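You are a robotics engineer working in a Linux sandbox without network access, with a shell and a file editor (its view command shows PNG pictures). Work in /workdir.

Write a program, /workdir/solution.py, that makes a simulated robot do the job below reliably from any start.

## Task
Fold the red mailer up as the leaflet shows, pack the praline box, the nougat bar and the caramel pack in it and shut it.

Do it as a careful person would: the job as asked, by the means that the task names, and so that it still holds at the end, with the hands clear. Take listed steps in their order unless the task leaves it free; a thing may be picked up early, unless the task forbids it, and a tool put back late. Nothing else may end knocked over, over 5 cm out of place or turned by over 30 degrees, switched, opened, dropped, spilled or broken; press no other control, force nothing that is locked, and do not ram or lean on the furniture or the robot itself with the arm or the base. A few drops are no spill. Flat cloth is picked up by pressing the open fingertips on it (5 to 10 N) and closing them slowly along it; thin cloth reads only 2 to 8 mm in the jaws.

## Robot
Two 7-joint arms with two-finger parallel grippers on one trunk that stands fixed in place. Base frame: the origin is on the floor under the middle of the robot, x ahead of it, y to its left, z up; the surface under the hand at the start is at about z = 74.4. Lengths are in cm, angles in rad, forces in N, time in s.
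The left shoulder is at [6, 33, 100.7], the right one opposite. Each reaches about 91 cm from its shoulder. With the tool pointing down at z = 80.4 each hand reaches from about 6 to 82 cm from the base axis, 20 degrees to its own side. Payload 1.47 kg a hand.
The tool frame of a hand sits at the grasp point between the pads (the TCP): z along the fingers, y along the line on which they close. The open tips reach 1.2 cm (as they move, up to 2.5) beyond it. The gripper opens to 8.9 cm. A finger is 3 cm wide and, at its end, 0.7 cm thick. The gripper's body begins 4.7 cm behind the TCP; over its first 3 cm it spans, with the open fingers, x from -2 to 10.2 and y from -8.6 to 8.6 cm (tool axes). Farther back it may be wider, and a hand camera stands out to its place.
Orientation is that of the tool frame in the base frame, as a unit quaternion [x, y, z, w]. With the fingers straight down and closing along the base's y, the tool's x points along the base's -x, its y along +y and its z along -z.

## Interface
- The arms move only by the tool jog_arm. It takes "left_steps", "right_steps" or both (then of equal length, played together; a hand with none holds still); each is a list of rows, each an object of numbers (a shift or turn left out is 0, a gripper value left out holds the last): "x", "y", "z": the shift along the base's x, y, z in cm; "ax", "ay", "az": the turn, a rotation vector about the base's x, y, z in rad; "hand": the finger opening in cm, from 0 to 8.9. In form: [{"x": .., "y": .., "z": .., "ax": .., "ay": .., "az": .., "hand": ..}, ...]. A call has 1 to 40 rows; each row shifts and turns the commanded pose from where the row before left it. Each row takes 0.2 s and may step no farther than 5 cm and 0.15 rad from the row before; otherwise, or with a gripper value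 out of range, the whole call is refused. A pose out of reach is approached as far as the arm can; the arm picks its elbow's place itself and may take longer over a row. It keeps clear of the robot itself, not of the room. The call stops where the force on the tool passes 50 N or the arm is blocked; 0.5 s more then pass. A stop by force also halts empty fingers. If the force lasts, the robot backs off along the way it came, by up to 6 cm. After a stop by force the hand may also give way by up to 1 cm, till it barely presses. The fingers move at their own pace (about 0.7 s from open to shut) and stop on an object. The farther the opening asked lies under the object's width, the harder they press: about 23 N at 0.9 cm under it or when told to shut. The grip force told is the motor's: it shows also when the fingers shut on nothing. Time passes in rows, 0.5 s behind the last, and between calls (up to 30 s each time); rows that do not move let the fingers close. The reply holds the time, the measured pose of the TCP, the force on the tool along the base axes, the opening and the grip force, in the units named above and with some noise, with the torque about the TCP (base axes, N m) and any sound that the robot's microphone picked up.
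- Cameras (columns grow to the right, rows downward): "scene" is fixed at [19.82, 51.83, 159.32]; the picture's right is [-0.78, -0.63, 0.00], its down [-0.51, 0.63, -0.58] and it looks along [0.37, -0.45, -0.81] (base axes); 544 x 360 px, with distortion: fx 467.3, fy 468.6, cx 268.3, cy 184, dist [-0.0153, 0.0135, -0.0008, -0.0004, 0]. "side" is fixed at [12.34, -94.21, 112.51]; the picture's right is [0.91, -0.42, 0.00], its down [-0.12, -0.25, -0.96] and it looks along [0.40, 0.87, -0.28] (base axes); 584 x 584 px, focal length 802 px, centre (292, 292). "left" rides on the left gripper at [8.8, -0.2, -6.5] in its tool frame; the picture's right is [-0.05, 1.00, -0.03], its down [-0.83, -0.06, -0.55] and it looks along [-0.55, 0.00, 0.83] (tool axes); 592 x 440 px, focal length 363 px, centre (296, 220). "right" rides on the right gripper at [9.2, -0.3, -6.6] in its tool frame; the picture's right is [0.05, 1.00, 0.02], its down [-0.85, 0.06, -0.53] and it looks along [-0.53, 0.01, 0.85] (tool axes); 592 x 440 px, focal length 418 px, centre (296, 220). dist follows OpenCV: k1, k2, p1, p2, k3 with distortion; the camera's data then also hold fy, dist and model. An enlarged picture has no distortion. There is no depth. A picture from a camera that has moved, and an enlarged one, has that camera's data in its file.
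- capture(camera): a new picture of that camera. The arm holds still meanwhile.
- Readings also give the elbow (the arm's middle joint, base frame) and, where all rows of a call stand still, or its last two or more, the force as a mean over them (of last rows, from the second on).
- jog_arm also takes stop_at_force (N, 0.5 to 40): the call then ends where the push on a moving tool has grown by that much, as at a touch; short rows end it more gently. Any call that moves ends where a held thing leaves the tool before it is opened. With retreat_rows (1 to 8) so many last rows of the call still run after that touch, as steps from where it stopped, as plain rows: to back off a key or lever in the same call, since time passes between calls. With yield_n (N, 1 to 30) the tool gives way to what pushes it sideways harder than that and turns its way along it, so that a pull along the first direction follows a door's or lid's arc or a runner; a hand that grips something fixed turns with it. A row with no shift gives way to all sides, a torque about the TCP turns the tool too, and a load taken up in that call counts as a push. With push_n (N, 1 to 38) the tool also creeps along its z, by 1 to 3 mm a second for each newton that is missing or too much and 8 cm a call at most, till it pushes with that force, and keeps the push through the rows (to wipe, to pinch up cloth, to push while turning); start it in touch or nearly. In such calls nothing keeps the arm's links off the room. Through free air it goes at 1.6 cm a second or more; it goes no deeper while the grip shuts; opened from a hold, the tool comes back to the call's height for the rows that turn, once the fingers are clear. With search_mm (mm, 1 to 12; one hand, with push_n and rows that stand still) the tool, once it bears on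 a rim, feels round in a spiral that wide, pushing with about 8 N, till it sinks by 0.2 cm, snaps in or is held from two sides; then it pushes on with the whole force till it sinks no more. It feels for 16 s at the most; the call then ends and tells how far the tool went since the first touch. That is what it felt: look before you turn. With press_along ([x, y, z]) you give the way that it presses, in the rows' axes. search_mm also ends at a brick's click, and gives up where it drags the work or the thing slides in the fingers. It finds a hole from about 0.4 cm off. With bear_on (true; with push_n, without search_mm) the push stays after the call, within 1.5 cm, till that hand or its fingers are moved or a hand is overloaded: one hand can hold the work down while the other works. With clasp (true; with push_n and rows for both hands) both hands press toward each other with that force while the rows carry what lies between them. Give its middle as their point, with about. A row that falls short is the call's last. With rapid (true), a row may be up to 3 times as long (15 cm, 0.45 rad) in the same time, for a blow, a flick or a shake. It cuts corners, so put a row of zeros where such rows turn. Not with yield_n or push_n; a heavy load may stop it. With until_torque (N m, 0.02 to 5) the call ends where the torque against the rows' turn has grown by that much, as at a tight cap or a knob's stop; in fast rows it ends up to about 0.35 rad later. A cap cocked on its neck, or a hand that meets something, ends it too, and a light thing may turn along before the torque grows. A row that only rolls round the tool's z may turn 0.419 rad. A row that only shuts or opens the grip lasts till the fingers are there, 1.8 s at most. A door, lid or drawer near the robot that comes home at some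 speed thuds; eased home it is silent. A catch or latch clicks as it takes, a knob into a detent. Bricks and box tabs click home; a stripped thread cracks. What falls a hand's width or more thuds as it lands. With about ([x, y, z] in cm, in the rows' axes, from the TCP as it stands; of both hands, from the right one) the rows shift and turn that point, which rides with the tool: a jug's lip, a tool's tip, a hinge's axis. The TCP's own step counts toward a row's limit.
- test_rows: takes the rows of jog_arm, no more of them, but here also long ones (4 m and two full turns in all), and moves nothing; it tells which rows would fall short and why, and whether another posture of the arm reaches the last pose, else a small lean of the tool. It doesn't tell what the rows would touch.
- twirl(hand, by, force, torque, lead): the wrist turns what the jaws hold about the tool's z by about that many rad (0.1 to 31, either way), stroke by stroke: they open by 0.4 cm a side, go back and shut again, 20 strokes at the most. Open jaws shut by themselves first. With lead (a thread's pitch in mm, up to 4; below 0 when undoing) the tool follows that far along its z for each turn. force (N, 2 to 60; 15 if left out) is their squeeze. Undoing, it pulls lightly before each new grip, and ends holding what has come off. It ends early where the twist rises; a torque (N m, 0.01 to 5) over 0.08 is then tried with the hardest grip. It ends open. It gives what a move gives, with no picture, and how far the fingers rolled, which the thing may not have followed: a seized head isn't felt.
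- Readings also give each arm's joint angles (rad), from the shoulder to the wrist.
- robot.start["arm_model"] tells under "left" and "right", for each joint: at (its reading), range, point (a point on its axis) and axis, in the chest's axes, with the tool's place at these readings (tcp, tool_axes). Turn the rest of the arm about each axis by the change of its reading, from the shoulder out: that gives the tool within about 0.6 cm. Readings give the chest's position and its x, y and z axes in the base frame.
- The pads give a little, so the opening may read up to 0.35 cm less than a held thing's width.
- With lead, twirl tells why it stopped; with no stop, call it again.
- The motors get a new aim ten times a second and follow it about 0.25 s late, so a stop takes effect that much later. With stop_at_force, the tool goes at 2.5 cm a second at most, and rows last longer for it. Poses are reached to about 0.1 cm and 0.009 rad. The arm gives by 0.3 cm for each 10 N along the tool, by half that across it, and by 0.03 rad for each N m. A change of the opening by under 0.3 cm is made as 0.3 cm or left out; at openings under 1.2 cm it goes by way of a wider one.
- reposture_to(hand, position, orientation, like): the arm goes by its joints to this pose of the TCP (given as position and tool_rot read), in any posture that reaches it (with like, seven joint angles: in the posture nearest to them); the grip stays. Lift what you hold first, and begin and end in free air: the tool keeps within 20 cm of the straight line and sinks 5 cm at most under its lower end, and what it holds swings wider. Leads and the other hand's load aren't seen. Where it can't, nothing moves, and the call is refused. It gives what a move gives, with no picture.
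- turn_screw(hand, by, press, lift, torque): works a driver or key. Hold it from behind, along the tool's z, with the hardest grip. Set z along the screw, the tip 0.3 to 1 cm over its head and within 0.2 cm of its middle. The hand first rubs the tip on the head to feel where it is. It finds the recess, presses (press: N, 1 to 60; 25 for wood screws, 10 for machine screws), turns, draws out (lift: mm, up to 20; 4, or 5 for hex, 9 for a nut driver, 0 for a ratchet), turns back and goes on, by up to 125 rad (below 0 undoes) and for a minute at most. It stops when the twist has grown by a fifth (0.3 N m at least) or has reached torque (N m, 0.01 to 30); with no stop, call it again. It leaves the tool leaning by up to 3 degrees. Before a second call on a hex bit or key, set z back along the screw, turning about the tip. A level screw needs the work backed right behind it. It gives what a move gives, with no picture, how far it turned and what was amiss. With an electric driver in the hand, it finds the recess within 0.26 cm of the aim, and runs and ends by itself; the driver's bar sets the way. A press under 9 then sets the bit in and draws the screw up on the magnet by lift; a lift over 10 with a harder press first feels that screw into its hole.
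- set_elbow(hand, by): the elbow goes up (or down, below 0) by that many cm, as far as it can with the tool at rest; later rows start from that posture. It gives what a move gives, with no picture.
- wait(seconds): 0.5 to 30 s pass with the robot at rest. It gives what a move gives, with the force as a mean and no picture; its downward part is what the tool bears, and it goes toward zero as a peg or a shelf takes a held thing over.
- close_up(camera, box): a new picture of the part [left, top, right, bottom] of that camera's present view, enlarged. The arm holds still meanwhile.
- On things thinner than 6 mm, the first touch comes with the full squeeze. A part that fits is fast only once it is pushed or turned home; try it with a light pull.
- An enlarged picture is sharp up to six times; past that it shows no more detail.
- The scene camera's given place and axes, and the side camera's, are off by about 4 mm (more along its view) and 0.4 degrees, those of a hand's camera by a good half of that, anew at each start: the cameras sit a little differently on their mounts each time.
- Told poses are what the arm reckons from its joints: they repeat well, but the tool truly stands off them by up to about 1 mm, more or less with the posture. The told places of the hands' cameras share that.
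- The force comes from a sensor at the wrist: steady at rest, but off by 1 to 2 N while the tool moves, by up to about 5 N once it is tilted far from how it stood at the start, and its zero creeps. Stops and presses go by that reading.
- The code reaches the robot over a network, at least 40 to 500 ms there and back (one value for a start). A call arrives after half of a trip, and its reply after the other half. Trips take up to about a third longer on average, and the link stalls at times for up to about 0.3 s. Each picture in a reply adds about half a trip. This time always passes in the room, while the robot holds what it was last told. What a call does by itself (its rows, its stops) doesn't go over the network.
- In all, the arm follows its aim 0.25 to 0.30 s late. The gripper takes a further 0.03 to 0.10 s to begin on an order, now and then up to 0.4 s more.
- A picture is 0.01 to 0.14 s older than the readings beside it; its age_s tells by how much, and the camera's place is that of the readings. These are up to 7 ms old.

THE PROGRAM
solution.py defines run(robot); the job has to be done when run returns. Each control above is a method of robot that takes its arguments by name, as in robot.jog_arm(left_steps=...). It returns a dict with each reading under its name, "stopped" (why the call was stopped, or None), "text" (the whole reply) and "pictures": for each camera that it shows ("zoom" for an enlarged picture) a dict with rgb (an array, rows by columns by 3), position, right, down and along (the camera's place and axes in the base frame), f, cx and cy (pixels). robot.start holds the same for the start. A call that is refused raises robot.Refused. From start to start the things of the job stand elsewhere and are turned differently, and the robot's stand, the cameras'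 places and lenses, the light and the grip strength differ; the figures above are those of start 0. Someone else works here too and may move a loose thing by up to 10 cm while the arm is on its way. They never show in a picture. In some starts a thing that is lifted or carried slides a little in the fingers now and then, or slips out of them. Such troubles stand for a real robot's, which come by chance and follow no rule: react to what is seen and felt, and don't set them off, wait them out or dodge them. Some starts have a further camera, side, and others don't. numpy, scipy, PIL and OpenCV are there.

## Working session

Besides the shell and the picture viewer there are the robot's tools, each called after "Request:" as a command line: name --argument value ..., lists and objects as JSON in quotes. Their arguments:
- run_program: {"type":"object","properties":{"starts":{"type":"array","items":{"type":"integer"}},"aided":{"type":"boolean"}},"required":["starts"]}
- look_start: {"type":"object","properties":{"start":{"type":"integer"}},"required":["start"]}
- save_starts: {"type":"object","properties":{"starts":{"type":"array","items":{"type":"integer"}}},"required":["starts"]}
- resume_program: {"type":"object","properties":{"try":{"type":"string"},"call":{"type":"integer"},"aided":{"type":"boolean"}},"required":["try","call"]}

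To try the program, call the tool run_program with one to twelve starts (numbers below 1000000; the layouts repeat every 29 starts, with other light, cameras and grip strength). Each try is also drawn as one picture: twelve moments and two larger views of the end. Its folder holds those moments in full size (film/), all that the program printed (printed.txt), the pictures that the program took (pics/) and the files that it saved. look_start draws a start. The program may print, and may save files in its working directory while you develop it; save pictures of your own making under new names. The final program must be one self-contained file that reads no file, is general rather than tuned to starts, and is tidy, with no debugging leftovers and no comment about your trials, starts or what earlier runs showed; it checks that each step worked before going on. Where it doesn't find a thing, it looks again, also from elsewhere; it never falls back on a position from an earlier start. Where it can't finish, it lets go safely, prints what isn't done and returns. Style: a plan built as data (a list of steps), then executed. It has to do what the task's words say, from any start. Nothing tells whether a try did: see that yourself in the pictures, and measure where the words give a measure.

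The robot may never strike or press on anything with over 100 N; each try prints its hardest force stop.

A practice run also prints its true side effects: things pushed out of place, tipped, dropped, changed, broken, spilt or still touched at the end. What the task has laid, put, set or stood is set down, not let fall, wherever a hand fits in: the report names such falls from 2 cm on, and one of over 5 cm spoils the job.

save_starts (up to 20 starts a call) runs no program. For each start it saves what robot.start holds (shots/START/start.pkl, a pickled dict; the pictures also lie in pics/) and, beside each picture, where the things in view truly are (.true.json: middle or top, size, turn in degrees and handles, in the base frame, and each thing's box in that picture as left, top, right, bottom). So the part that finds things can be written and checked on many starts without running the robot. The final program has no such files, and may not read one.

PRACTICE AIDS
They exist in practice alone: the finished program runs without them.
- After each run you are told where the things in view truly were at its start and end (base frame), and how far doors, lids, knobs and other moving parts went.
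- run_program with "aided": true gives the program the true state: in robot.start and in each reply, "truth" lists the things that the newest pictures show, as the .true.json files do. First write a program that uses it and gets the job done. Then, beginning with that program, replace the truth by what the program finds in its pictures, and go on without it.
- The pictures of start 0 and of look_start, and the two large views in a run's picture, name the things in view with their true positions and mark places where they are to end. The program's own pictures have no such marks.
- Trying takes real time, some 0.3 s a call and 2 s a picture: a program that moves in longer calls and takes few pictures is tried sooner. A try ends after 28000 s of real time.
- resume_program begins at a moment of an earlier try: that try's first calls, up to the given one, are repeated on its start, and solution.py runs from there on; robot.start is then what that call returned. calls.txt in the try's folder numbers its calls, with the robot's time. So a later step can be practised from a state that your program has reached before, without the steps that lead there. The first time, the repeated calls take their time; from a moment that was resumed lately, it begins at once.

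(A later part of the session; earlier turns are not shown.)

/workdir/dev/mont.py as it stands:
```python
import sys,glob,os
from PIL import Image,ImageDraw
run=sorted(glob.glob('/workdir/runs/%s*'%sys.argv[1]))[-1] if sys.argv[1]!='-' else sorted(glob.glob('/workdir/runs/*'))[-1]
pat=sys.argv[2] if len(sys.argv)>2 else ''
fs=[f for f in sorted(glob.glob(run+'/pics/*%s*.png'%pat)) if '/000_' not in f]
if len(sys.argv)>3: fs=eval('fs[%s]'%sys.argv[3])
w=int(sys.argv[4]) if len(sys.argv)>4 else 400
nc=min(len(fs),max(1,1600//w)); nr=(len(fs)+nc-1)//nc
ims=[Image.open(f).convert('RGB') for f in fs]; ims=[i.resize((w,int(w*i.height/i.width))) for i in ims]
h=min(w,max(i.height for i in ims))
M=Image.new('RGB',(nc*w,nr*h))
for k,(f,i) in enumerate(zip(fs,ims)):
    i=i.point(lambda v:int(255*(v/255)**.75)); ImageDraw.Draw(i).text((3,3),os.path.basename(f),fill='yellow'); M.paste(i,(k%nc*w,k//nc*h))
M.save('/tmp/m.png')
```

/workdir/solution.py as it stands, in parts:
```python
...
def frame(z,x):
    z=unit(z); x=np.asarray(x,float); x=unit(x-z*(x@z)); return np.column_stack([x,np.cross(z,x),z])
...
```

```bash
cd /workdir; cat > dev/core.py <<'E'
import cv2
import numpy as np
from scipy.spatial.transform import Rotation as Rot

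U, V, W = np.eye(3)
LEFT, RIGHT = 1, -1
NAME = {LEFT: "left", RIGHT: "right"}
CARD = 0.3
WIDE = 8.6


class Trouble(Exception):
    """A step did not work."""


def vec(*v):
    return np.array(v, float)


def unit(v):
    v = np.asarray(v, float)
    return v / np.linalg.norm(v)


def sin(deg):
    return np.sin(np.radians(deg))


def cos(deg):
    return np.cos(np.radians(deg))


def turn(axis, deg):
    return Rot.from_rotvec(unit(axis) * np.radians(deg)).as_matrix()


def facing(camera, u=0.0, v=0.0):
    """Tool axes with the fingers down and the camera on the given side; the wrist leans by u and v degrees."""
    x = unit(camera)
    down = np.column_stack([x, np.cross(-W, x), -W])
    if abs(x[0]) > abs(x[1]):
        return turn(U, -v) @ turn(V, u) @ down
    return turn(V, u) @ turn(U, -v) @ down


def tip_reach(opening):
    """How far the fingertips stand beyond the TCP: the fingers swing on links."""
    return np.sqrt(5.5 ** 2 - (opening / 2 - 0.9) ** 2) - 3.0


def tips_at(point, axes, opening):
    """The pose that puts the point midway between the fingertips there."""
    return np.asarray(point, float) - tip_reach(opening) * axes[:, 2], axes, opening


def pad_offset(axes, opening, side):
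    """From the TCP to the end of the pad on the given side, at the height of that finger's lowest corner."""
    corner = 1.25 * abs(axes[2, 0]) + 0.35 * (1 - np.hypot(axes[2, 1], axes[2, 2]))
    return tip_reach(opening) * axes[:, 2] + np.sign(axes[:, 1] @ side) * opening / 2 * axes[:, 1] - corner * W


def pad_at(point, axes, opening, side):
    return np.asarray(point, float) - pad_offset(axes, opening, side), axes, opening


class Arms:
    """Both arms, moved by poses (TCP, tool axes, opening) that are given in the mailer's frame."""

    def __init__(self, robot):
        self.robot = robot
        self.reply = robot.start
        self.origin, self.axes = np.zeros(3), np.eye(3)
        self.aim = {h: self.measured(h) for h in NAME}

    def measured(self, h):
        return (np.array(self.reply[NAME[h] + "_position"], float),
                Rot.from_quat(self.reply[NAME[h] + "_tool_rot"]).as_matrix())

    def pose(self, h):
        p, axes = self.measured(h)
        return self.axes.T @ (p - self.origin), self.axes.T @ axes, self.reply[NAME[h] + "_width"]

    def aimed(self, h):
        p, axes = self.aim[h]
        return self.axes.T @ (p - self.origin), self.axes.T @ axes

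    def force(self, h):
        return self.axes.T @ np.array(self.reply[NAME[h] + "_wrist_force"], float)

    def shifted(self, h, by=(0, 0, 0), opening=None):
        p, axes = self.aimed(h)
        return p + by, axes, opening

    def rows(self, h, path, step):
        p, axes = self.aim[h]
        rows = []
        for point, tool, opening in path:
            q, tool = self.origin + self.axes @ point, self.axes @ tool
            shift, spin = q - p, Rot.from_matrix(tool @ axes.T).as_rotvec()
            n = max(1, int(np.ceil(max(np.linalg.norm(shift) / step, np.linalg.norm(spin) / 0.145))))
            row = dict(zip(("x", "y", "z", "ax", "ay", "az"), map(float, np.r_[shift, spin] / n)))
            if opening is not None:
                row["hand"] = float(np.clip(opening, 0, 8.9))
            rows += [row] * n
            p, axes = q, tool
        return rows, (p, axes)

    def move_both(self, paths, step=3.0, **options):
        plans = {h: self.rows(h, path, step) for h, path in paths.items()}
        n = max(len(rows) for rows, _ in plans.values())
        steps = {NAME[h] + "_steps": rows + [{"x": 0.0}] * (n - len(rows)) for h, (rows, _) in plans.items()}
        for i in range(0, n, 40):
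            self.reply = self.robot.jog_arm(**{k: rows[i:i + 40] for k, rows in steps.items()}, **options)
            short = "out of reach" in self.reply["text"]
            if self.reply["stopped"] or short:
                break
        exact = not (self.reply["stopped"] or short or "push_n" in options)
        for h, (_, end) in plans.items():
            self.aim[h] = end if exact else self.measured(h)
        self.trace(paths, plans, options)
        if short:
            raise Trouble("a pose is out of reach")
        if self.reply["stopped"] and "stop_at_force" not in options:
            raise Trouble(self.reply["stopped"])
        return bool(self.reply["stopped"])

    def move(self, h, path, step=3.0, **options):
        return self.move_both({h: path}, step, **options)

    def touch(self, h, by, force=2.5, step=0.1):
        """Creeps by that shift till the hand meets something; tells whether it did."""
        return self.move(h, [self.shifted(h, by)], step, stop_at_force=force)

    def grip(self, h, opening):
        self.move(h, [self.shifted(h, opening=opening)] * 2)
        return self.pose(h)[2]

    def bear_down(self, h, force):
        self.move(h, [self.shifted(h)] * 3, push_n=force, bear_on=True, press_along=[0, 0, -1])

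    def wait(self, seconds):
        self.reply = self.robot.wait(seconds=seconds)

    def lean_and_roll(self, h, point, axes):
        """Splits tool axes into a lean from straight down and the camera's bearing within the wrist's range."""
        swing = np.cross(-W, axes[:, 2])
        lean = swing / max(np.linalg.norm(swing), 1e-9) * np.arccos(np.clip(-axes[2, 2], -1, 1))
        x = Rot.from_rotvec(lean).as_matrix().T @ axes[:, 0]
        out = point - 27 * axes[:, 2] - self.axes.T @ (vec(6, 33 * h, 0) - self.origin)
        outward = np.degrees(np.arctan2(out[1], out[0]))
        roll = (np.degrees(np.arctan2(x[1], x[0])) - outward + 180) % 360 - 180
        return lean, outward, roll

    def travel(self, h, pose, height):
        """Rises to that height, crosses over, rolling the way that the wrist allows, and comes down on the pose."""
        p, axes = self.aimed(h)
        q, tool, opening = pose
        lean0, out0, roll0 = self.lean_and_roll(h, p, axes)
        lean1, out1, roll1 = self.lean_and_roll(h, q, tool)
        wrist = np.degrees(self.reply[NAME[h] + "_joint angles"][6])
        roll0 += 360 * np.round((wrist - roll0) / 360)
        b0, b1 = out0 + roll0, out1 + roll1
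        a, b = vec(p[0], p[1], max(p[2], height)), vec(q[0], q[1], max(q[2], height))
        n = int(max(np.hypot(b1 - b0, np.degrees(np.linalg.norm(lean1 - lean0))) / 7.5, np.linalg.norm(b - a) / 3)) + 1
        path = [(a, axes, None)]
        for t in np.arange(1, n + 1) / n:
            bearing = b0 + t * (b1 - b0)
            lean = Rot.from_rotvec(lean0 + t * (lean1 - lean0)).as_matrix()
            path.append((a + t * (b - a), lean @ facing(vec(cos(bearing), sin(bearing), 0)), opening))
        self.move(h, path + [pose], 3.05)
E
cat > dev/dbg.py <<'E'

import pickle
np.set_printoptions(precision=2,suppress=True,linewidth=200)
def _T(a): return {t['name']:t for t in a.reply.get('truth',[])}
def ang(a,*names):
    T={''.join(w[0] for w in n.split()[2:]).upper():t['now'] for n,t in _T(a).items() if 'now' in t and 'mailer' in n}
    return ' '.join('%s=%.0f'%(n,T[n]) for n in (names or sorted(T)) if n in T and (names or abs(T[n])>.9))
def where(a):
    m=_T(a).get('red mailer')
    if not m: return ''
    return '%s %.0f/%.0f'%((a.axes.T@(m['centre']-a.origin)).round(1),m['yaw']+90-np.degrees(np.arctan2(a.axes[1,0],a.axes[0,0])),m['tilt'])
def st(a,name,*hs):
    print(name,' '.join('%s F%s w%.2f'%(NAME[h][0],a.force(h).round(1),a.pose(h)[2]) for h in hs),where(a),ang(a))
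def _trace(a,paths,plans,options):
    extra=[l[:230] for l in a.reply['text'].split('\n') if not l.startswith(('t:','left_','right_','chest','left joints','right joints')) and 'as much as was asked' not in l]
    if extra: print('   !',extra)
Arms.trace=_trace
def truthframe(a,keepz=False):
    T=_T(a); m=T['red mailer']; c=np.array(m['centre']); yaw=m['yaw']+90
    a.origin=vec(c[0],c[1],a.origin[2] if keepz else m['foot_top_z'][0]); a.axes=turn(W,yaw)
def snap(a,cam='side',at=(0,0,4),size=20):
    if cam in('side','scene'):
        p=a.cams[cam]; d=a.origin+a.axes@np.array(at,float)-p['position']; z=d@p['along']
        x=p['cx']+p['f']*(d@p['right'])/z; y=p['cy']+p['f']*(d@p['down'])/z; r=p['f']*size/z
        H,Wd=p['rgb'].shape[:2]; rx=r*Wd/H
        return a.robot.close_up(camera=cam,box=[int(max(0,x-rx)),int(max(0,y-r)),int(min(Wd,x+rx)),int(min(H,y+r))])['pictures']['zoom']
    return a.robot.capture(camera=cam)['pictures'][cam]
def begin(robot,start=0,z=74.4):
    a=Arms(robot); a.cams=pickle.load(open('/workdir/shots/%d/start.pkl'%start,'rb'))['pictures']
    if robot.start['t']>0: a.origin[2]=z; truthframe(a,True)
    else: truthframe(a); a.cams=robot.start['pictures']
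    return a
E
cat > dev/fold.py <<'E'


def hold_blank(a, h):
    """Presses the base and the back wall on the table with two spread fingertips."""
    axes = facing(h * V, v=18 * h)
    a.travel(h, tips_at((7.2, 6.0 * h, 1.6), axes, 8), 14)
    if not a.touch(h, -2 * W, 3, 0.15):
        raise Trouble("no card under the holding hand")
    a.bear_down(h, 20)
    st(a, 'hold', h)


def on_arc(hinge, out, radius, angle):
    return hinge + radius * (cos(angle) * out + sin(angle) * W)


def lift_edge(a, h, hinge, out, length, axes):
    """Raises a flap that lies flat, by the friction of one pad on its cut edge."""
    a.travel(h, pad_at(hinge + (length + 0.9) * out + 0.8 * W, axes, WIDE, out), 12)
    if not a.touch(h, -1.6 * W, 2):
        raise Trouble("no table beside the flap")
    if not a.touch(h, -2.0 * out, 2.5):
        raise Trouble("no edge")
    p, _, _ = a.pose(h)
    edge = p + pad_offset(axes, WIDE, out)
    print('edge', edge - hinge - length * out, a.force(h))
    pivot = edge - length * out - 0.03 * W
    def arc(angles):
        return [pad_at(on_arc(pivot, out, length - 0.32 + 0.2 * sin(t), t), axes, WIDE, out) for t in angles]
    a.move(h, arc((0, 0)), 0.3); st(a, 'arc0', h)
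    a.move(h, arc((2, 5, 10, 15, 20)), 0.3); st(a, 'arc20', h)
    a.move(h, arc(range(25, 71, 5)), 0.7); st(a, 'arc70', h)
    a.move(h, [pad_at(on_arc(pivot, out, length + 1.0, t), axes, WIDE, out) for t in (70, 55, 40, 25, 8)], 1.5)
    st(a, 'lifted')
    return pivot


def crease(a, h, pivot, out, length, axes, angle, seconds):
    """Pushes a raised flap over by its back, holds it there so that the crease sets, and lets it come up."""
    radius = length - 1.3
    def at(t, opening):
        if t <= 90:
            point = on_arc(pivot, out, length, t) - 1.15 * W
        else:
            point = on_arc(pivot, out, radius, t) + 0.15 * W
        return pad_at(point + 0.15 * (sin(t) * out - cos(t) * W), axes, opening, out)
    a.move(h, [at(t, WIDE) for t in np.linspace(20, angle, 19)], 1.2)
    st(a, 'over', h)
    a.wait(seconds)
    a.move(h, [at(t, WIDE) for t in np.linspace(angle, 55, 12)], 1.5)
    st(a, 'rest')


def front_wall(a, h):
    axes = facing(h * V, u=-3.5, v=18 * h)
    pivot = lift_edge(a, h, vec(-5.9, 3.0 * h, 0), -U, 6.9, axes)
    crease(a, h, pivot, -U, 6.9, axes, 172, 3)


def back_ear(a, h):
    axes = facing(U, u=-15, v=3.5 * h)
    pivot = lift_edge(a, h, vec(9.8, 9.0 * h, 0), h * V, 5.45, axes)
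    crease(a, h, pivot, h * V, 5.45, facing(U, u=-15, v=25 * h), 172, 5)


def inner_wall(a, h):
    axes = facing(U, u=-15, v=3.5 * h)
    pivot = lift_edge(a, h, vec(0.6, 16.92 * h, 0), h * V, 6.73, axes)
    crease(a, h, pivot, h * V, 6.73, facing(U, u=-15, v=40 * h), 150, 1)


def front_ear(a, h):
    """Sweeps the ear round its upright crease with the far finger and squeezes it flat against the wall."""
    axes = facing(h * V, v=18 * h)
    hinge = vec(-5.9, 9.0 * h, 2.0)
    def at(du, dv, opening=WIDE):
        return pad_at(hinge + du * U + dv * h * V, axes, opening, U)
    a.travel(h, at(-3.5, 4.0), 14)
    for k in [(-1, 4), (1, 3.6), (2.5, 2.6), (3.0, 1.0), (3.0, -1), (2.6, -3.0)]:
        a.move(h, [at(*k)], 1.0); st(a, str(k), h)
    a.move(h, [tips_at(hinge + vec(0.4, -3.8 * h, 0.4), axes, 4)], 1.0); st(a, 'mid', h)
    a.move(h, [tips_at(hinge + vec(0.4, -3.8 * h, 0.4), axes, 1.2)] * 2, 1.0); st(a, 'squeeze', h)
    a.wait(5)
    a.move(h, [at(2.6, -3.0), at(3.0, -1), at(3.0, 1.0), at(2.5, 3.6)], 1.5)
    st(a, 'rest')
E
cat > dev/e3.py <<'E'
def run(robot):
    a=begin(robot)
    try:
        hold_blank(a,RIGHT)
        front_wall(a,LEFT); snap(a)
        front_ear(a,LEFT); snap(a)
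        back_ear(a,LEFT); snap(a)
        inner_wall(a,LEFT)
    except Trouble as e: print('TROUBLE',e); st(a,'',LEFT,RIGHT)
    snap(a)
E
cat > dev/mk <<'E'
#!/bin/bash
cd /workdir/dev; cat core.py dbg.py fold.py $1 > ../solution.py
E
chmod +x dev/mk; dev/mk e3.py
```

```text
(no output)
```

Request:
run_program --starts '[0]' --aided true

```text
start 0: the program ran to its end; ended at 4 s after 2 calls; force stops 0; side effects: none; picture: runs/011_start0/film.png
truly, at the start (base frame, cm): red mailer middle [42.8, 3.3, 74.5], turned -87.0 degrees; praline box middle [51.5, -40.5, 75.2], turned -27.0 degrees; red mailer inside top [43.2, 3.3, 74.7], turned -87.0 degrees; nougat bar middle [48.7, -27.8, 75.1], turned -26.0 degrees; caramel pack middle [35.9, -27.1, 75.2], turned 119.0 degrees; red mailer front wall middle [33.5, 2.8, 74.5], turned to 0.0 degrees (shut 90.0, open 0.0); red mailer left front ear middle [32.9, 14.4, 74.5], turned to -0.0 degrees (shut 90.0, open 0.0); red mailer left outer wall middle [42.1, 16.1, 74.5], turned to -0.0 degrees (shut 90.0, open 0.0); red mailer back wall middle [52.1, 3.8, 74.5], turned to -0.0 degrees (shut 90.0, open 0.0); red mailer right front ear middle [34.2, -8.8, 74.5], turned to -0.0 degrees (shut 90.0, open 0.0); red mailer right outer wall middle [43.5, -9.5, 74.5], turned to -0.0 degrees (shut 90.0, open 0.0); red mailer left wall top middle [41.9, 19.9, 74.5], turned to 0.0 degrees (shut 90.0, open 0.0); red mailer left back ear middle [51.4, 15.4, 74.5], turned to 0.0 degrees (shut 90.0, open 0.0); red mailer right wall top middle [43.7, -13.3, 74.5], turned to 0.0 degrees (shut 90.0, open 0.0); red mailer right back ear middle [52.6, -7.8, 74.5], turned to 0.0 degrees (shut 90.0,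 open 0.0); red mailer left inner wall middle [41.7, 23.6, 74.5], turned to 0.0 degrees (shut 90.0, open 0.0)
truly, at the end (base frame, cm): red mailer middle [42.8, 3.3, 74.5], turned -87.0 degrees; praline box middle [51.5, -40.5, 75.2], turned -27.0 degrees; red mailer inside top [43.2, 3.3, 74.7], turned -87.0 degrees; nougat bar middle [48.7, -27.8, 75.1], turned -26.0 degrees; caramel pack middle [35.9, -27.1, 75.2], turned 119.0 degrees; red mailer right inner wall middle [43.9, -17.0, 74.5], turned to 0.0 degrees (shut 90.0, open 0.0); red mailer right wall top middle [43.7, -13.3, 74.5], turned to 0.0 degrees (shut 90.0, open 0.0); red mailer front wall middle [33.5, 2.8, 74.5], turned to 0.0 degrees (shut 90.0, open 0.0); red mailer right outer wall middle [43.5, -9.5, 74.5], turned to -0.0 degrees (shut 90.0, open 0.0); red mailer left front ear middle [32.9, 14.4, 74.5], turned to -0.0 degrees (shut 90.0, open 0.0); red mailer left outer wall middle [42.1, 16.1, 74.5], turned to -0.0 degrees (shut 90.0, open 0.0); red mailer right front ear middle [34.2, -8.8, 74.5], turned to -0.0 degrees (shut 90.0, open 0.0); red mailer back wall middle [52.1, 3.8, 74.5], turned to -0.0 degrees (shut 90.0, open 0.0); red mailer right back ear middle [52.6, -7.8, 74.5], turned to 0.0 degrees (shut 90.0, open 0.0); red mailer left wall top middle [41.9, 19.9, 74.5], turned to 0.0 degrees (shut 90.0, open 0.0); red mailer left back ear middle [51.4, 15.4, 74.5], turned to 0.0 degrees (shut 90.0, open 0.0)
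truly, parts that move: red mailer front wall turns from 90 (shut) to 0 (open) degrees: 0 at the start, 0 to 0 on the way, 0 at the end; red mailer left front ear turns from 90 (shut) to 0 (open) degrees: -0 at the start, -0 to -0 on the way, -0 at the end; red mailer left outer wall turns from 90 (shut) to 0 (open) degrees: -0 at the start, -0 to -0 on the way, -0 at the end; red mailer back wall turns from 90 (shut) to 0 (open) degrees: -0 at the start, -0 to -0 on the way, -0 at the end; red mailer right front ear turns from 90 (shut) to 0 (open) degrees: -0 at the start, -0 to -0 on the way, -0 at the end; red mailer right outer wall turns from 90 (shut) to 0 (open) degrees: -0 at the start, -0 to -0 on the way, -0 at the end; red mailer left wall top turns from 90 (shut) to 0 (open) degrees: 0 at the start, 0 to 0 on the way, 0 at the end; red mailer left back ear turns from 90 (shut) to 0 (open) degrees: 0 at the start, 0 to 0 on the way, 0 at the end
   ! ["right hand out of reach, approached as far as the arm can: row 11 (row 11: the arm would meet the robot's body; short by 1.2 cm and 0.122 rad)"]
TROUBLE a pose is out of reach
 l F[ 0.1 -0.  -0.6] w8.88 r F[-0.1  0.   0.4] w8.00 [0.  0.  0.1] -0/0
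```

```bash
cd /workdir; dev/p; python3 dev/mont.py - zoom
```

```text
(no output)
```

View /tmp/m.png

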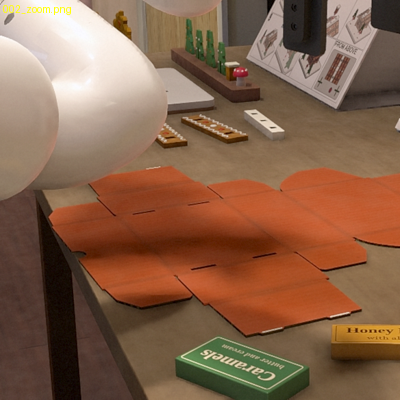

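```bash
cd /workdir; cat >> dev/fold.py <<'E'


def park(a, h, height=22):
    a.travel(h, tips_at((-2, 24 * h, height), facing(U), WIDE), height)
E
sed -i 's/        hold_blank(a,RIGHT)/        park(a,LEFT); hold_blank(a,RIGHT)/' dev/e3.py; dev/mk e3.py
```

```text
(no output)
```

Request:
run_program --starts '[0]' --aided true

```text
start 0: the program ran to its end; ended at 10 s after 3 calls; force stops 0; side effects: none; picture: runs/012_start0/film.png
truly, at the start (base frame, cm): red mailer middle [42.8, 3.3, 74.5], turned -87.0 degrees; praline box middle [51.5, -40.5, 75.2], turned -27.0 degrees; red mailer inside top [43.2, 3.3, 74.7], turned -87.0 degrees; nougat bar middle [48.7, -27.8, 75.1], turned -26.0 degrees; caramel pack middle [35.9, -27.1, 75.2], turned 119.0 degrees; red mailer front wall middle [33.5, 2.8, 74.5], turned to 0.0 degrees (shut 90.0, open 0.0); red mailer left front ear middle [32.9, 14.4, 74.5], turned to -0.0 degrees (shut 90.0, open 0.0); red mailer left outer wall middle [42.1, 16.1, 74.5], turned to -0.0 degrees (shut 90.0, open 0.0); red mailer back wall middle [52.1, 3.8, 74.5], turned to -0.0 degrees (shut 90.0, open 0.0); red mailer right front ear middle [34.2, -8.8, 74.5], turned to -0.0 degrees (shut 90.0, open 0.0); red mailer right outer wall middle [43.5, -9.5, 74.5], turned to -0.0 degrees (shut 90.0, open 0.0); red mailer left wall top middle [41.9, 19.9, 74.5], turned to 0.0 degrees (shut 90.0, open 0.0); red mailer left back ear middle [51.4, 15.4, 74.5], turned to 0.0 degrees (shut 90.0, open 0.0); red mailer right wall top middle [43.7, -13.3, 74.5], turned to 0.0 degrees (shut 90.0, open 0.0); red mailer right back ear middle [52.6, -7.8, 74.5], turned to 0.0 degrees (shut 90.0, open 0.0);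 red mailer left inner wall middle [41.7, 23.6, 74.5], turned to 0.0 degrees (shut 90.0, open 0.0)
truly, at the end (base frame, cm): red mailer middle [42.8, 3.3, 74.5], turned -87.0 degrees; praline box middle [51.5, -40.5, 75.2], turned -27.0 degrees; red mailer inside top [43.2, 3.3, 74.7], turned -87.0 degrees; nougat bar middle [48.7, -27.8, 75.1], turned -26.0 degrees; caramel pack middle [35.9, -27.1, 75.2], turned 119.0 degrees; red mailer left inner wall middle [41.7, 23.6, 74.5], turned to 0.0 degrees (shut 90.0, open 0.0); red mailer left wall top middle [41.9, 19.9, 74.5], turned to 0.0 degrees (shut 90.0, open 0.0); red mailer left outer wall middle [42.1, 16.1, 74.5], turned to -0.0 degrees (shut 90.0, open 0.0); red mailer left front ear middle [32.9, 14.4, 74.5], turned to -0.0 degrees (shut 90.0, open 0.0); gingerbread roof plank middle [37.6, 43.0, 74.8], turned 0.0 degrees; gingerbread roof plank middle [43.8, 42.7, 74.8], turned -4.0 degrees; red mailer left back ear middle [51.4, 15.4, 74.5], turned to 0.0 degrees (shut 90.0, open 0.0); gingerbread roof plank middle [50.0, 42.5, 74.8], turned 0.0 degrees; red mailer right inner wall middle [43.9, -17.0, 74.5], turned to 0.0 degrees (shut 90.0, open 0.0); gingerbread roof plank middle [57.1, 41.3, 74.8], turned 9.0 degrees; red mailer right wall top middle [43.7, -13.3, 74.5], turned to 0.0 degrees (shut 90.0, open 0.0)
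truly, parts that move: red mailer front wall turns from 90 (shut) to 0 (open) degrees: 0 at the start, 0 to 0 on the way, 0 at the end; red mailer left front ear turns from 90 (shut) to 0 (open) degrees: -0 at the start, -0 to -0 on the way, -0 at the end; red mailer left outer wall turns from 90 (shut) to 0 (open) degrees: -0 at the start, -0 to -0 on the way, -0 at the end; red mailer back wall turns from 90 (shut) to 0 (open) degrees: -0 at the start, -0 to -0 on the way, -0 at the end; red mailer right front ear turns from 90 (shut) to 0 (open) degrees: -0 at the start, -0 to -0 on the way, -0 at the end; red mailer right outer wall turns from 90 (shut) to 0 (open) degrees: -0 at the start, -0 to -0 on the way, -0 at the end; red mailer left wall top turns from 90 (shut) to 0 (open) degrees: 0 at the start, 0 to 0 on the way, 0 at the end; red mailer left back ear turns from 90 (shut) to 0 (open) degrees: 0 at the start, 0 to 0 on the way, 0 at the end
   ! ["right hand out of reach, approached as far as the arm can: row 11 (row 11: the arm would meet the robot's body; short by 1.2 cm and 0.122 rad)"]
TROUBLE a pose is out of reach
 l F[ 0.4 -0.1 -0.3] w8.60 r F[0.3 0.1 0.1] w8.00 [0.  0.  0.1] -0/0
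```

```bash
cd /workdir; dev/p; python3 dev/mont.py - zoom
```

```text
(no output)
```

View /tmp/m.png

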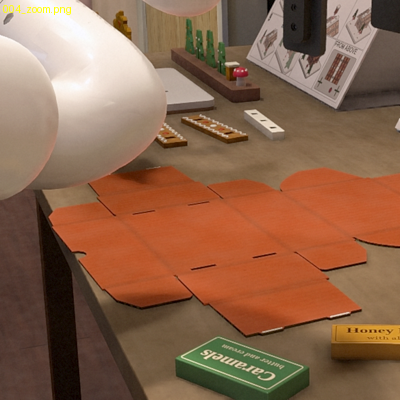

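```bash
cd /workdir && ls -la . dev runs && cat dev/core.py && cat dev/dbg.py
```

```text
.:
total 44
drwxr-xr-x  7 agent agent  4096 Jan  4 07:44 .
drwxr-xr-x 22 root  root   4096 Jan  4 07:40 ..
drwxr-xr-x  2 agent agent  4096 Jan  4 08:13 dev
drwxr-xr-x  2 agent agent  4096 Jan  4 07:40 pics
drwxr-xr-x 16 agent agent  4096 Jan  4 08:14 runs
drwxr-xr-x 17 agent agent  4096 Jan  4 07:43 shots
-rw-r--r--  1 agent agent 12572 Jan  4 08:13 solution.py
drwxr-xr-x  3 agent agent  4096 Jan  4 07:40 start0

dev:
total 64
drwxr-xr-x 2 agent agent 4096 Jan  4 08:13 .
drwxr-xr-x 7 agent agent 4096 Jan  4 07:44 ..
-rw-r--r-- 1 agent agent 6759 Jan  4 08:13 core.py
-rw-r--r-- 1 agent agent 1944 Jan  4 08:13 dbg.py
-rw-r--r-- 1 agent agent 1266 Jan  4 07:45 e1.py
-rw-r--r-- 1 agent agent 1093 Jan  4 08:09 e2.py
-rw-r--r-- 1 agent agent  295 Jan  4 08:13 e3.py
-rw-r--r-- 1 agent agent 3574 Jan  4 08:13 fold.py
-rw-r--r-- 1 agent agent 1041 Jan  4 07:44 geo.py
-rw-r--r-- 1 agent agent 4828 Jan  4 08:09 lib0.py
-rwxr-xr-x 1 agent agent   76 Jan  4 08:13 mk
-rw-r--r-- 1 agent agent  822 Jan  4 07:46 mont.py
-rw-r--r-- 1 agent agent 1063 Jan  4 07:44 ortho.py
-rwxr-xr-x 1 agent agent  216 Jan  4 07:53 p

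runs:
total 64
drwxr-xr-x 16 agent agent 4096 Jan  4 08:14 .
drwxr-xr-x  7 agent agent 4096 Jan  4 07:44 ..
drwxr-xr-x  4 agent agent 4096 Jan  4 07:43 002_start0
drwxr-xr-x  4 agent agent 4096 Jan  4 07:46 003_start0
drwxr-xr-x  4 agent agent 4096 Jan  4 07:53 004_start0
drwxr-xr-x  4 agent agent 4096 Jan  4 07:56 005_start0
drwxr-xr-x  4 agent agent 4096 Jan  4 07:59 006_start0
drwxr-xr-x  4 agent agent 4096 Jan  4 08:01 007_start0
drwxr-xr-x  4 agent agent 4096 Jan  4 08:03 008_start0
drwxr-xr-x  3 agent agent 4096 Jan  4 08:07 009_start0
drwxr-xr-x  4 agent agent 4096 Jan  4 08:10 010_start1
drwxr-xr-x  4 agent agent 4096 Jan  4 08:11 010_start12
drwxr-xr-x  4 agent agent 4096 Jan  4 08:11 010_start14
drwxr-xr-x  4 agent agent 4096 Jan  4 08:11 010_start2
drwxr-xr-x  4 agent agent 4096 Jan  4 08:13 011_start0
drwxr-xr-x  4 agent agent 4096 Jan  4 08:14 012_start0
import cv2
import numpy as np
from scipy.spatial.transform import Rotation as Rot

U, V, W = np.eye(3)
LEFT, RIGHT = 1, -1
NAME = {LEFT: "left", RIGHT: "right"}
CARD = 0.3
WIDE = 8.6


class Trouble(Exception):
    """A step did not work."""


def vec(*v):
    return np.array(v, float)


def unit(v):
    v = np.asarray(v, float)
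    return v / np.linalg.norm(v)


def sin(deg):
    return np.sin(np.radians(deg))


def cos(deg):
    return np.cos(np.radians(deg))


def turn(axis, deg):
    return Rot.from_rotvec(unit(axis) * np.radians(deg)).as_matrix()


def facing(camera, u=0.0, v=0.0):
    """Tool axes with the fingers down and the camera on the given side; the wrist leans by u and v degrees."""
    x = unit(camera)
    down = np.column_stack([x, np.cross(-W, x), -W])
    if abs(x[0]) > abs(x[1]):
        return turn(U, -v) @ turn(V, u) @ down
    return turn(V, u) @ turn(U, -v) @ down


def tip_reach(opening):
    """How far the fingertips stand beyond the TCP: the fingers swing on links."""
    return np.sqrt(5.5 ** 2 - (opening / 2 - 0.9) ** 2) - 3.0


def tips_at(point, axes, opening):
    """The pose that puts the point midway between the fingertips there."""
    return np.asarray(point, float) - tip_reach(opening) * axes[:, 2], axes, opening


def pad_offset(axes, opening, side):
    """From the TCP to the end of the pad on the given side, at the height of that finger's lowest corner."""
    corner = 1.25 * abs(axes[2, 0]) + 0.35 * (1 - np.hypot(axes[2, 1], axes[2, 2]))
    return tip_reach(opening) * axes[:, 2] + np.sign(axes[:, 1] @ side) * opening / 2 * axes[:, 1] - corner * W


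def pad_at(point, axes, opening, side):
    return np.asarray(point, float) - pad_offset(axes, opening, side), axes, opening


class Arms:
    """Both arms, moved by poses (TCP, tool axes, opening) that are given in the mailer's frame."""

    def __init__(self, robot):
        self.robot = robot
        self.reply = robot.start
        self.origin, self.axes = np.zeros(3), np.eye(3)
        self.aim = {h: self.measured(h) for h in NAME}

    def measured(self, h):
        return (np.array(self.reply[NAME[h] + "_position"], float),
                Rot.from_quat(self.reply[NAME[h] + "_tool_rot"]).as_matrix())

    def pose(self, h):
        p, axes = self.measured(h)
        return self.axes.T @ (p - self.origin), self.axes.T @ axes, self.reply[NAME[h] + "_width"]

    def aimed(self, h):
        p, axes = self.aim[h]
        return self.axes.T @ (p - self.origin), self.axes.T @ axes

    def force(self, h):
        return self.axes.T @ np.array(self.reply[NAME[h] + "_wrist_force"], float)

    def shifted(self, h, by=(0, 0, 0), opening=None):
        p, axes = self.aimed(h)
        return p + by, axes, opening

    def rows(self, h, path, step):
        p, axes = self.aim[h]
        rows = []
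        for point, tool, opening in path:
            q, tool = self.origin + self.axes @ point, self.axes @ tool
            shift, spin = q - p, Rot.from_matrix(tool @ axes.T).as_rotvec()
            n = max(1, int(np.ceil(max(np.linalg.norm(shift) / step, np.linalg.norm(spin) / 0.145))))
            row = dict(zip(("x", "y", "z", "ax", "ay", "az"), map(float, np.r_[shift, spin] / n)))
            if opening is not None:
                row["hand"] = float(np.clip(opening, 0, 8.9))
            rows += [row] * n
            p, axes = q, tool
        return rows, (p, axes)

    def move_both(self, paths, step=3.0, **options):
        plans = {h: self.rows(h, path, step) for h, path in paths.items()}
        n = max(len(rows) for rows, _ in plans.values())
        steps = {NAME[h] + "_steps": rows + [{"x": 0.0}] * (n - len(rows)) for h, (rows, _) in plans.items()}
        for i in range(0, n, 40):
            self.reply = self.robot.jog_arm(**{k: rows[i:i + 40] for k, rows in steps.items()}, **options)
            short = "out of reach" in self.reply["text"]
            if self.reply["stopped"] or short:
                break
        exact = not (self.reply["stopped"] or short or "push_n" in options)
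        for h, (_, end) in plans.items():
            self.aim[h] = end if exact else self.measured(h)
        self.trace(paths, plans, options)
        if short:
            raise Trouble("a pose is out of reach")
        if self.reply["stopped"] and "stop_at_force" not in options:
            raise Trouble(self.reply["stopped"])
        return bool(self.reply["stopped"])

    def move(self, h, path, step=3.0, **options):
        return self.move_both({h: path}, step, **options)

    def touch(self, h, by, force=2.5, step=0.1):
        """Creeps by that shift till the hand meets something; tells whether it did."""
        return self.move(h, [self.shifted(h, by)], step, stop_at_force=force)

    def grip(self, h, opening):
        self.move(h, [self.shifted(h, opening=opening)] * 2)
        return self.pose(h)[2]

    def bear_down(self, h, force):
        self.move(h, [self.shifted(h)] * 3, push_n=force, bear_on=True, press_along=[0, 0, -1])

    def wait(self, seconds):
        self.reply = self.robot.wait(seconds=seconds)

    def lean_and_roll(self, h, point, axes):
        """Splits tool axes into a lean from straight down and the camera's bearing within the wrist's range."""
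        swing = np.cross(-W, axes[:, 2])
        lean = swing / max(np.linalg.norm(swing), 1e-9) * np.arccos(np.clip(-axes[2, 2], -1, 1))
        x = Rot.from_rotvec(lean).as_matrix().T @ axes[:, 0]
        out = point - 27 * axes[:, 2] - self.axes.T @ (vec(6, 33 * h, 0) - self.origin)
        outward = np.degrees(np.arctan2(out[1], out[0]))
        roll = (np.degrees(np.arctan2(x[1], x[0])) - outward + 180) % 360 - 180
        return lean, outward, roll

    def travel(self, h, pose, height):
        """Rises to that height, crosses over, rolling the way that the wrist allows, and comes down on the pose."""
        p, axes = self.aimed(h)
        q, tool, opening = pose
        lean0, out0, roll0 = self.lean_and_roll(h, p, axes)
        lean1, out1, roll1 = self.lean_and_roll(h, q, tool)
        wrist = np.degrees(self.reply[NAME[h] + "_joint angles"][6])
        roll0 += 360 * np.round((wrist - roll0) / 360)
        b0, b1 = out0 + roll0, out1 + roll1
        a, b = vec(p[0], p[1], max(p[2], height)), vec(q[0], q[1], max(q[2], height))
        n = int(max(np.hypot(b1 - b0, np.degrees(np.linalg.norm(lean1 - lean0))) / 7.5, np.linalg.norm(b - a) / 3)) + 1
        path = [(a, axes, None)]
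        for t in np.arange(1, n + 1) / n:
            bearing = b0 + t * (b1 - b0)
            lean = Rot.from_rotvec(lean0 + t * (lean1 - lean0)).as_matrix()
            path.append((a + t * (b - a), lean @ facing(vec(cos(bearing), sin(bearing), 0)), opening))
        self.move(h, path + [pose], 3.05)

import pickle
np.set_printoptions(precision=2,suppress=True,linewidth=200)
def _T(a): return {t['name']:t for t in a.reply.get('truth',[])}
def ang(a,*names):
    T={''.join(w[0] for w in n.split()[2:]).upper():t['now'] for n,t in _T(a).items() if 'now' in t and 'mailer' in n}
    return ' '.join('%s=%.0f'%(n,T[n]) for n in (names or sorted(T)) if n in T and (names or abs(T[n])>.9))
def where(a):
    m=_T(a).get('red mailer')
    if not m: return ''
    return '%s %.0f/%.0f'%((a.axes.T@(m['centre']-a.origin)).round(1),m['yaw']+90-np.degrees(np.arctan2(a.axes[1,0],a.axes[0,0])),m['tilt'])
def st(a,name,*hs):
    print(name,' '.join('%s F%s w%.2f'%(NAME[h][0],a.force(h).round(1),a.pose(h)[2]) for h in hs),where(a),ang(a))
def _trace(a,paths,plans,options):
    extra=[l[:230] for l in a.reply['text'].split('\n') if not l.startswith(('t:','left_','right_','chest','left joints','right joints')) and 'as much as was asked' not in l]
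    if extra: print('   !',extra)
Arms.trace=_trace
def truthframe(a,keepz=False):
    T=_T(a); m=T['red mailer']; c=np.array(m['centre']); yaw=m['yaw']+90
    a.origin=vec(c[0],c[1],a.origin[2] if keepz else m['foot_top_z'][0]); a.axes=turn(W,yaw)
def snap(a,cam='side',at=(0,0,4),size=20):
    if cam in('side','scene'):
        p=a.cams[cam]; d=a.origin+a.axes@np.array(at,float)-p['position']; z=d@p['along']
        x=p['cx']+p['f']*(d@p['right'])/z; y=p['cy']+p['f']*(d@p['down'])/z; r=p['f']*size/z
        H,Wd=p['rgb'].shape[:2]; rx=r*Wd/H
        return a.robot.close_up(camera=cam,box=[int(max(0,x-rx)),int(max(0,y-r)),int(min(Wd,x+rx)),int(min(H,y+r))])['pictures']['zoom']
    return a.robot.capture(camera=cam)['pictures'][cam]
def begin(robot,start=0,z=74.4):
    a=Arms(robot); a.cams=pickle.load(open('/workdir/shots/%d/start.pkl'%start,'rb'))['pictures']
    if robot.start['t']>0: a.origin[2]=z; truthframe(a,True)
    else: truthframe(a); a.cams=robot.start['pictures']
    return a
```

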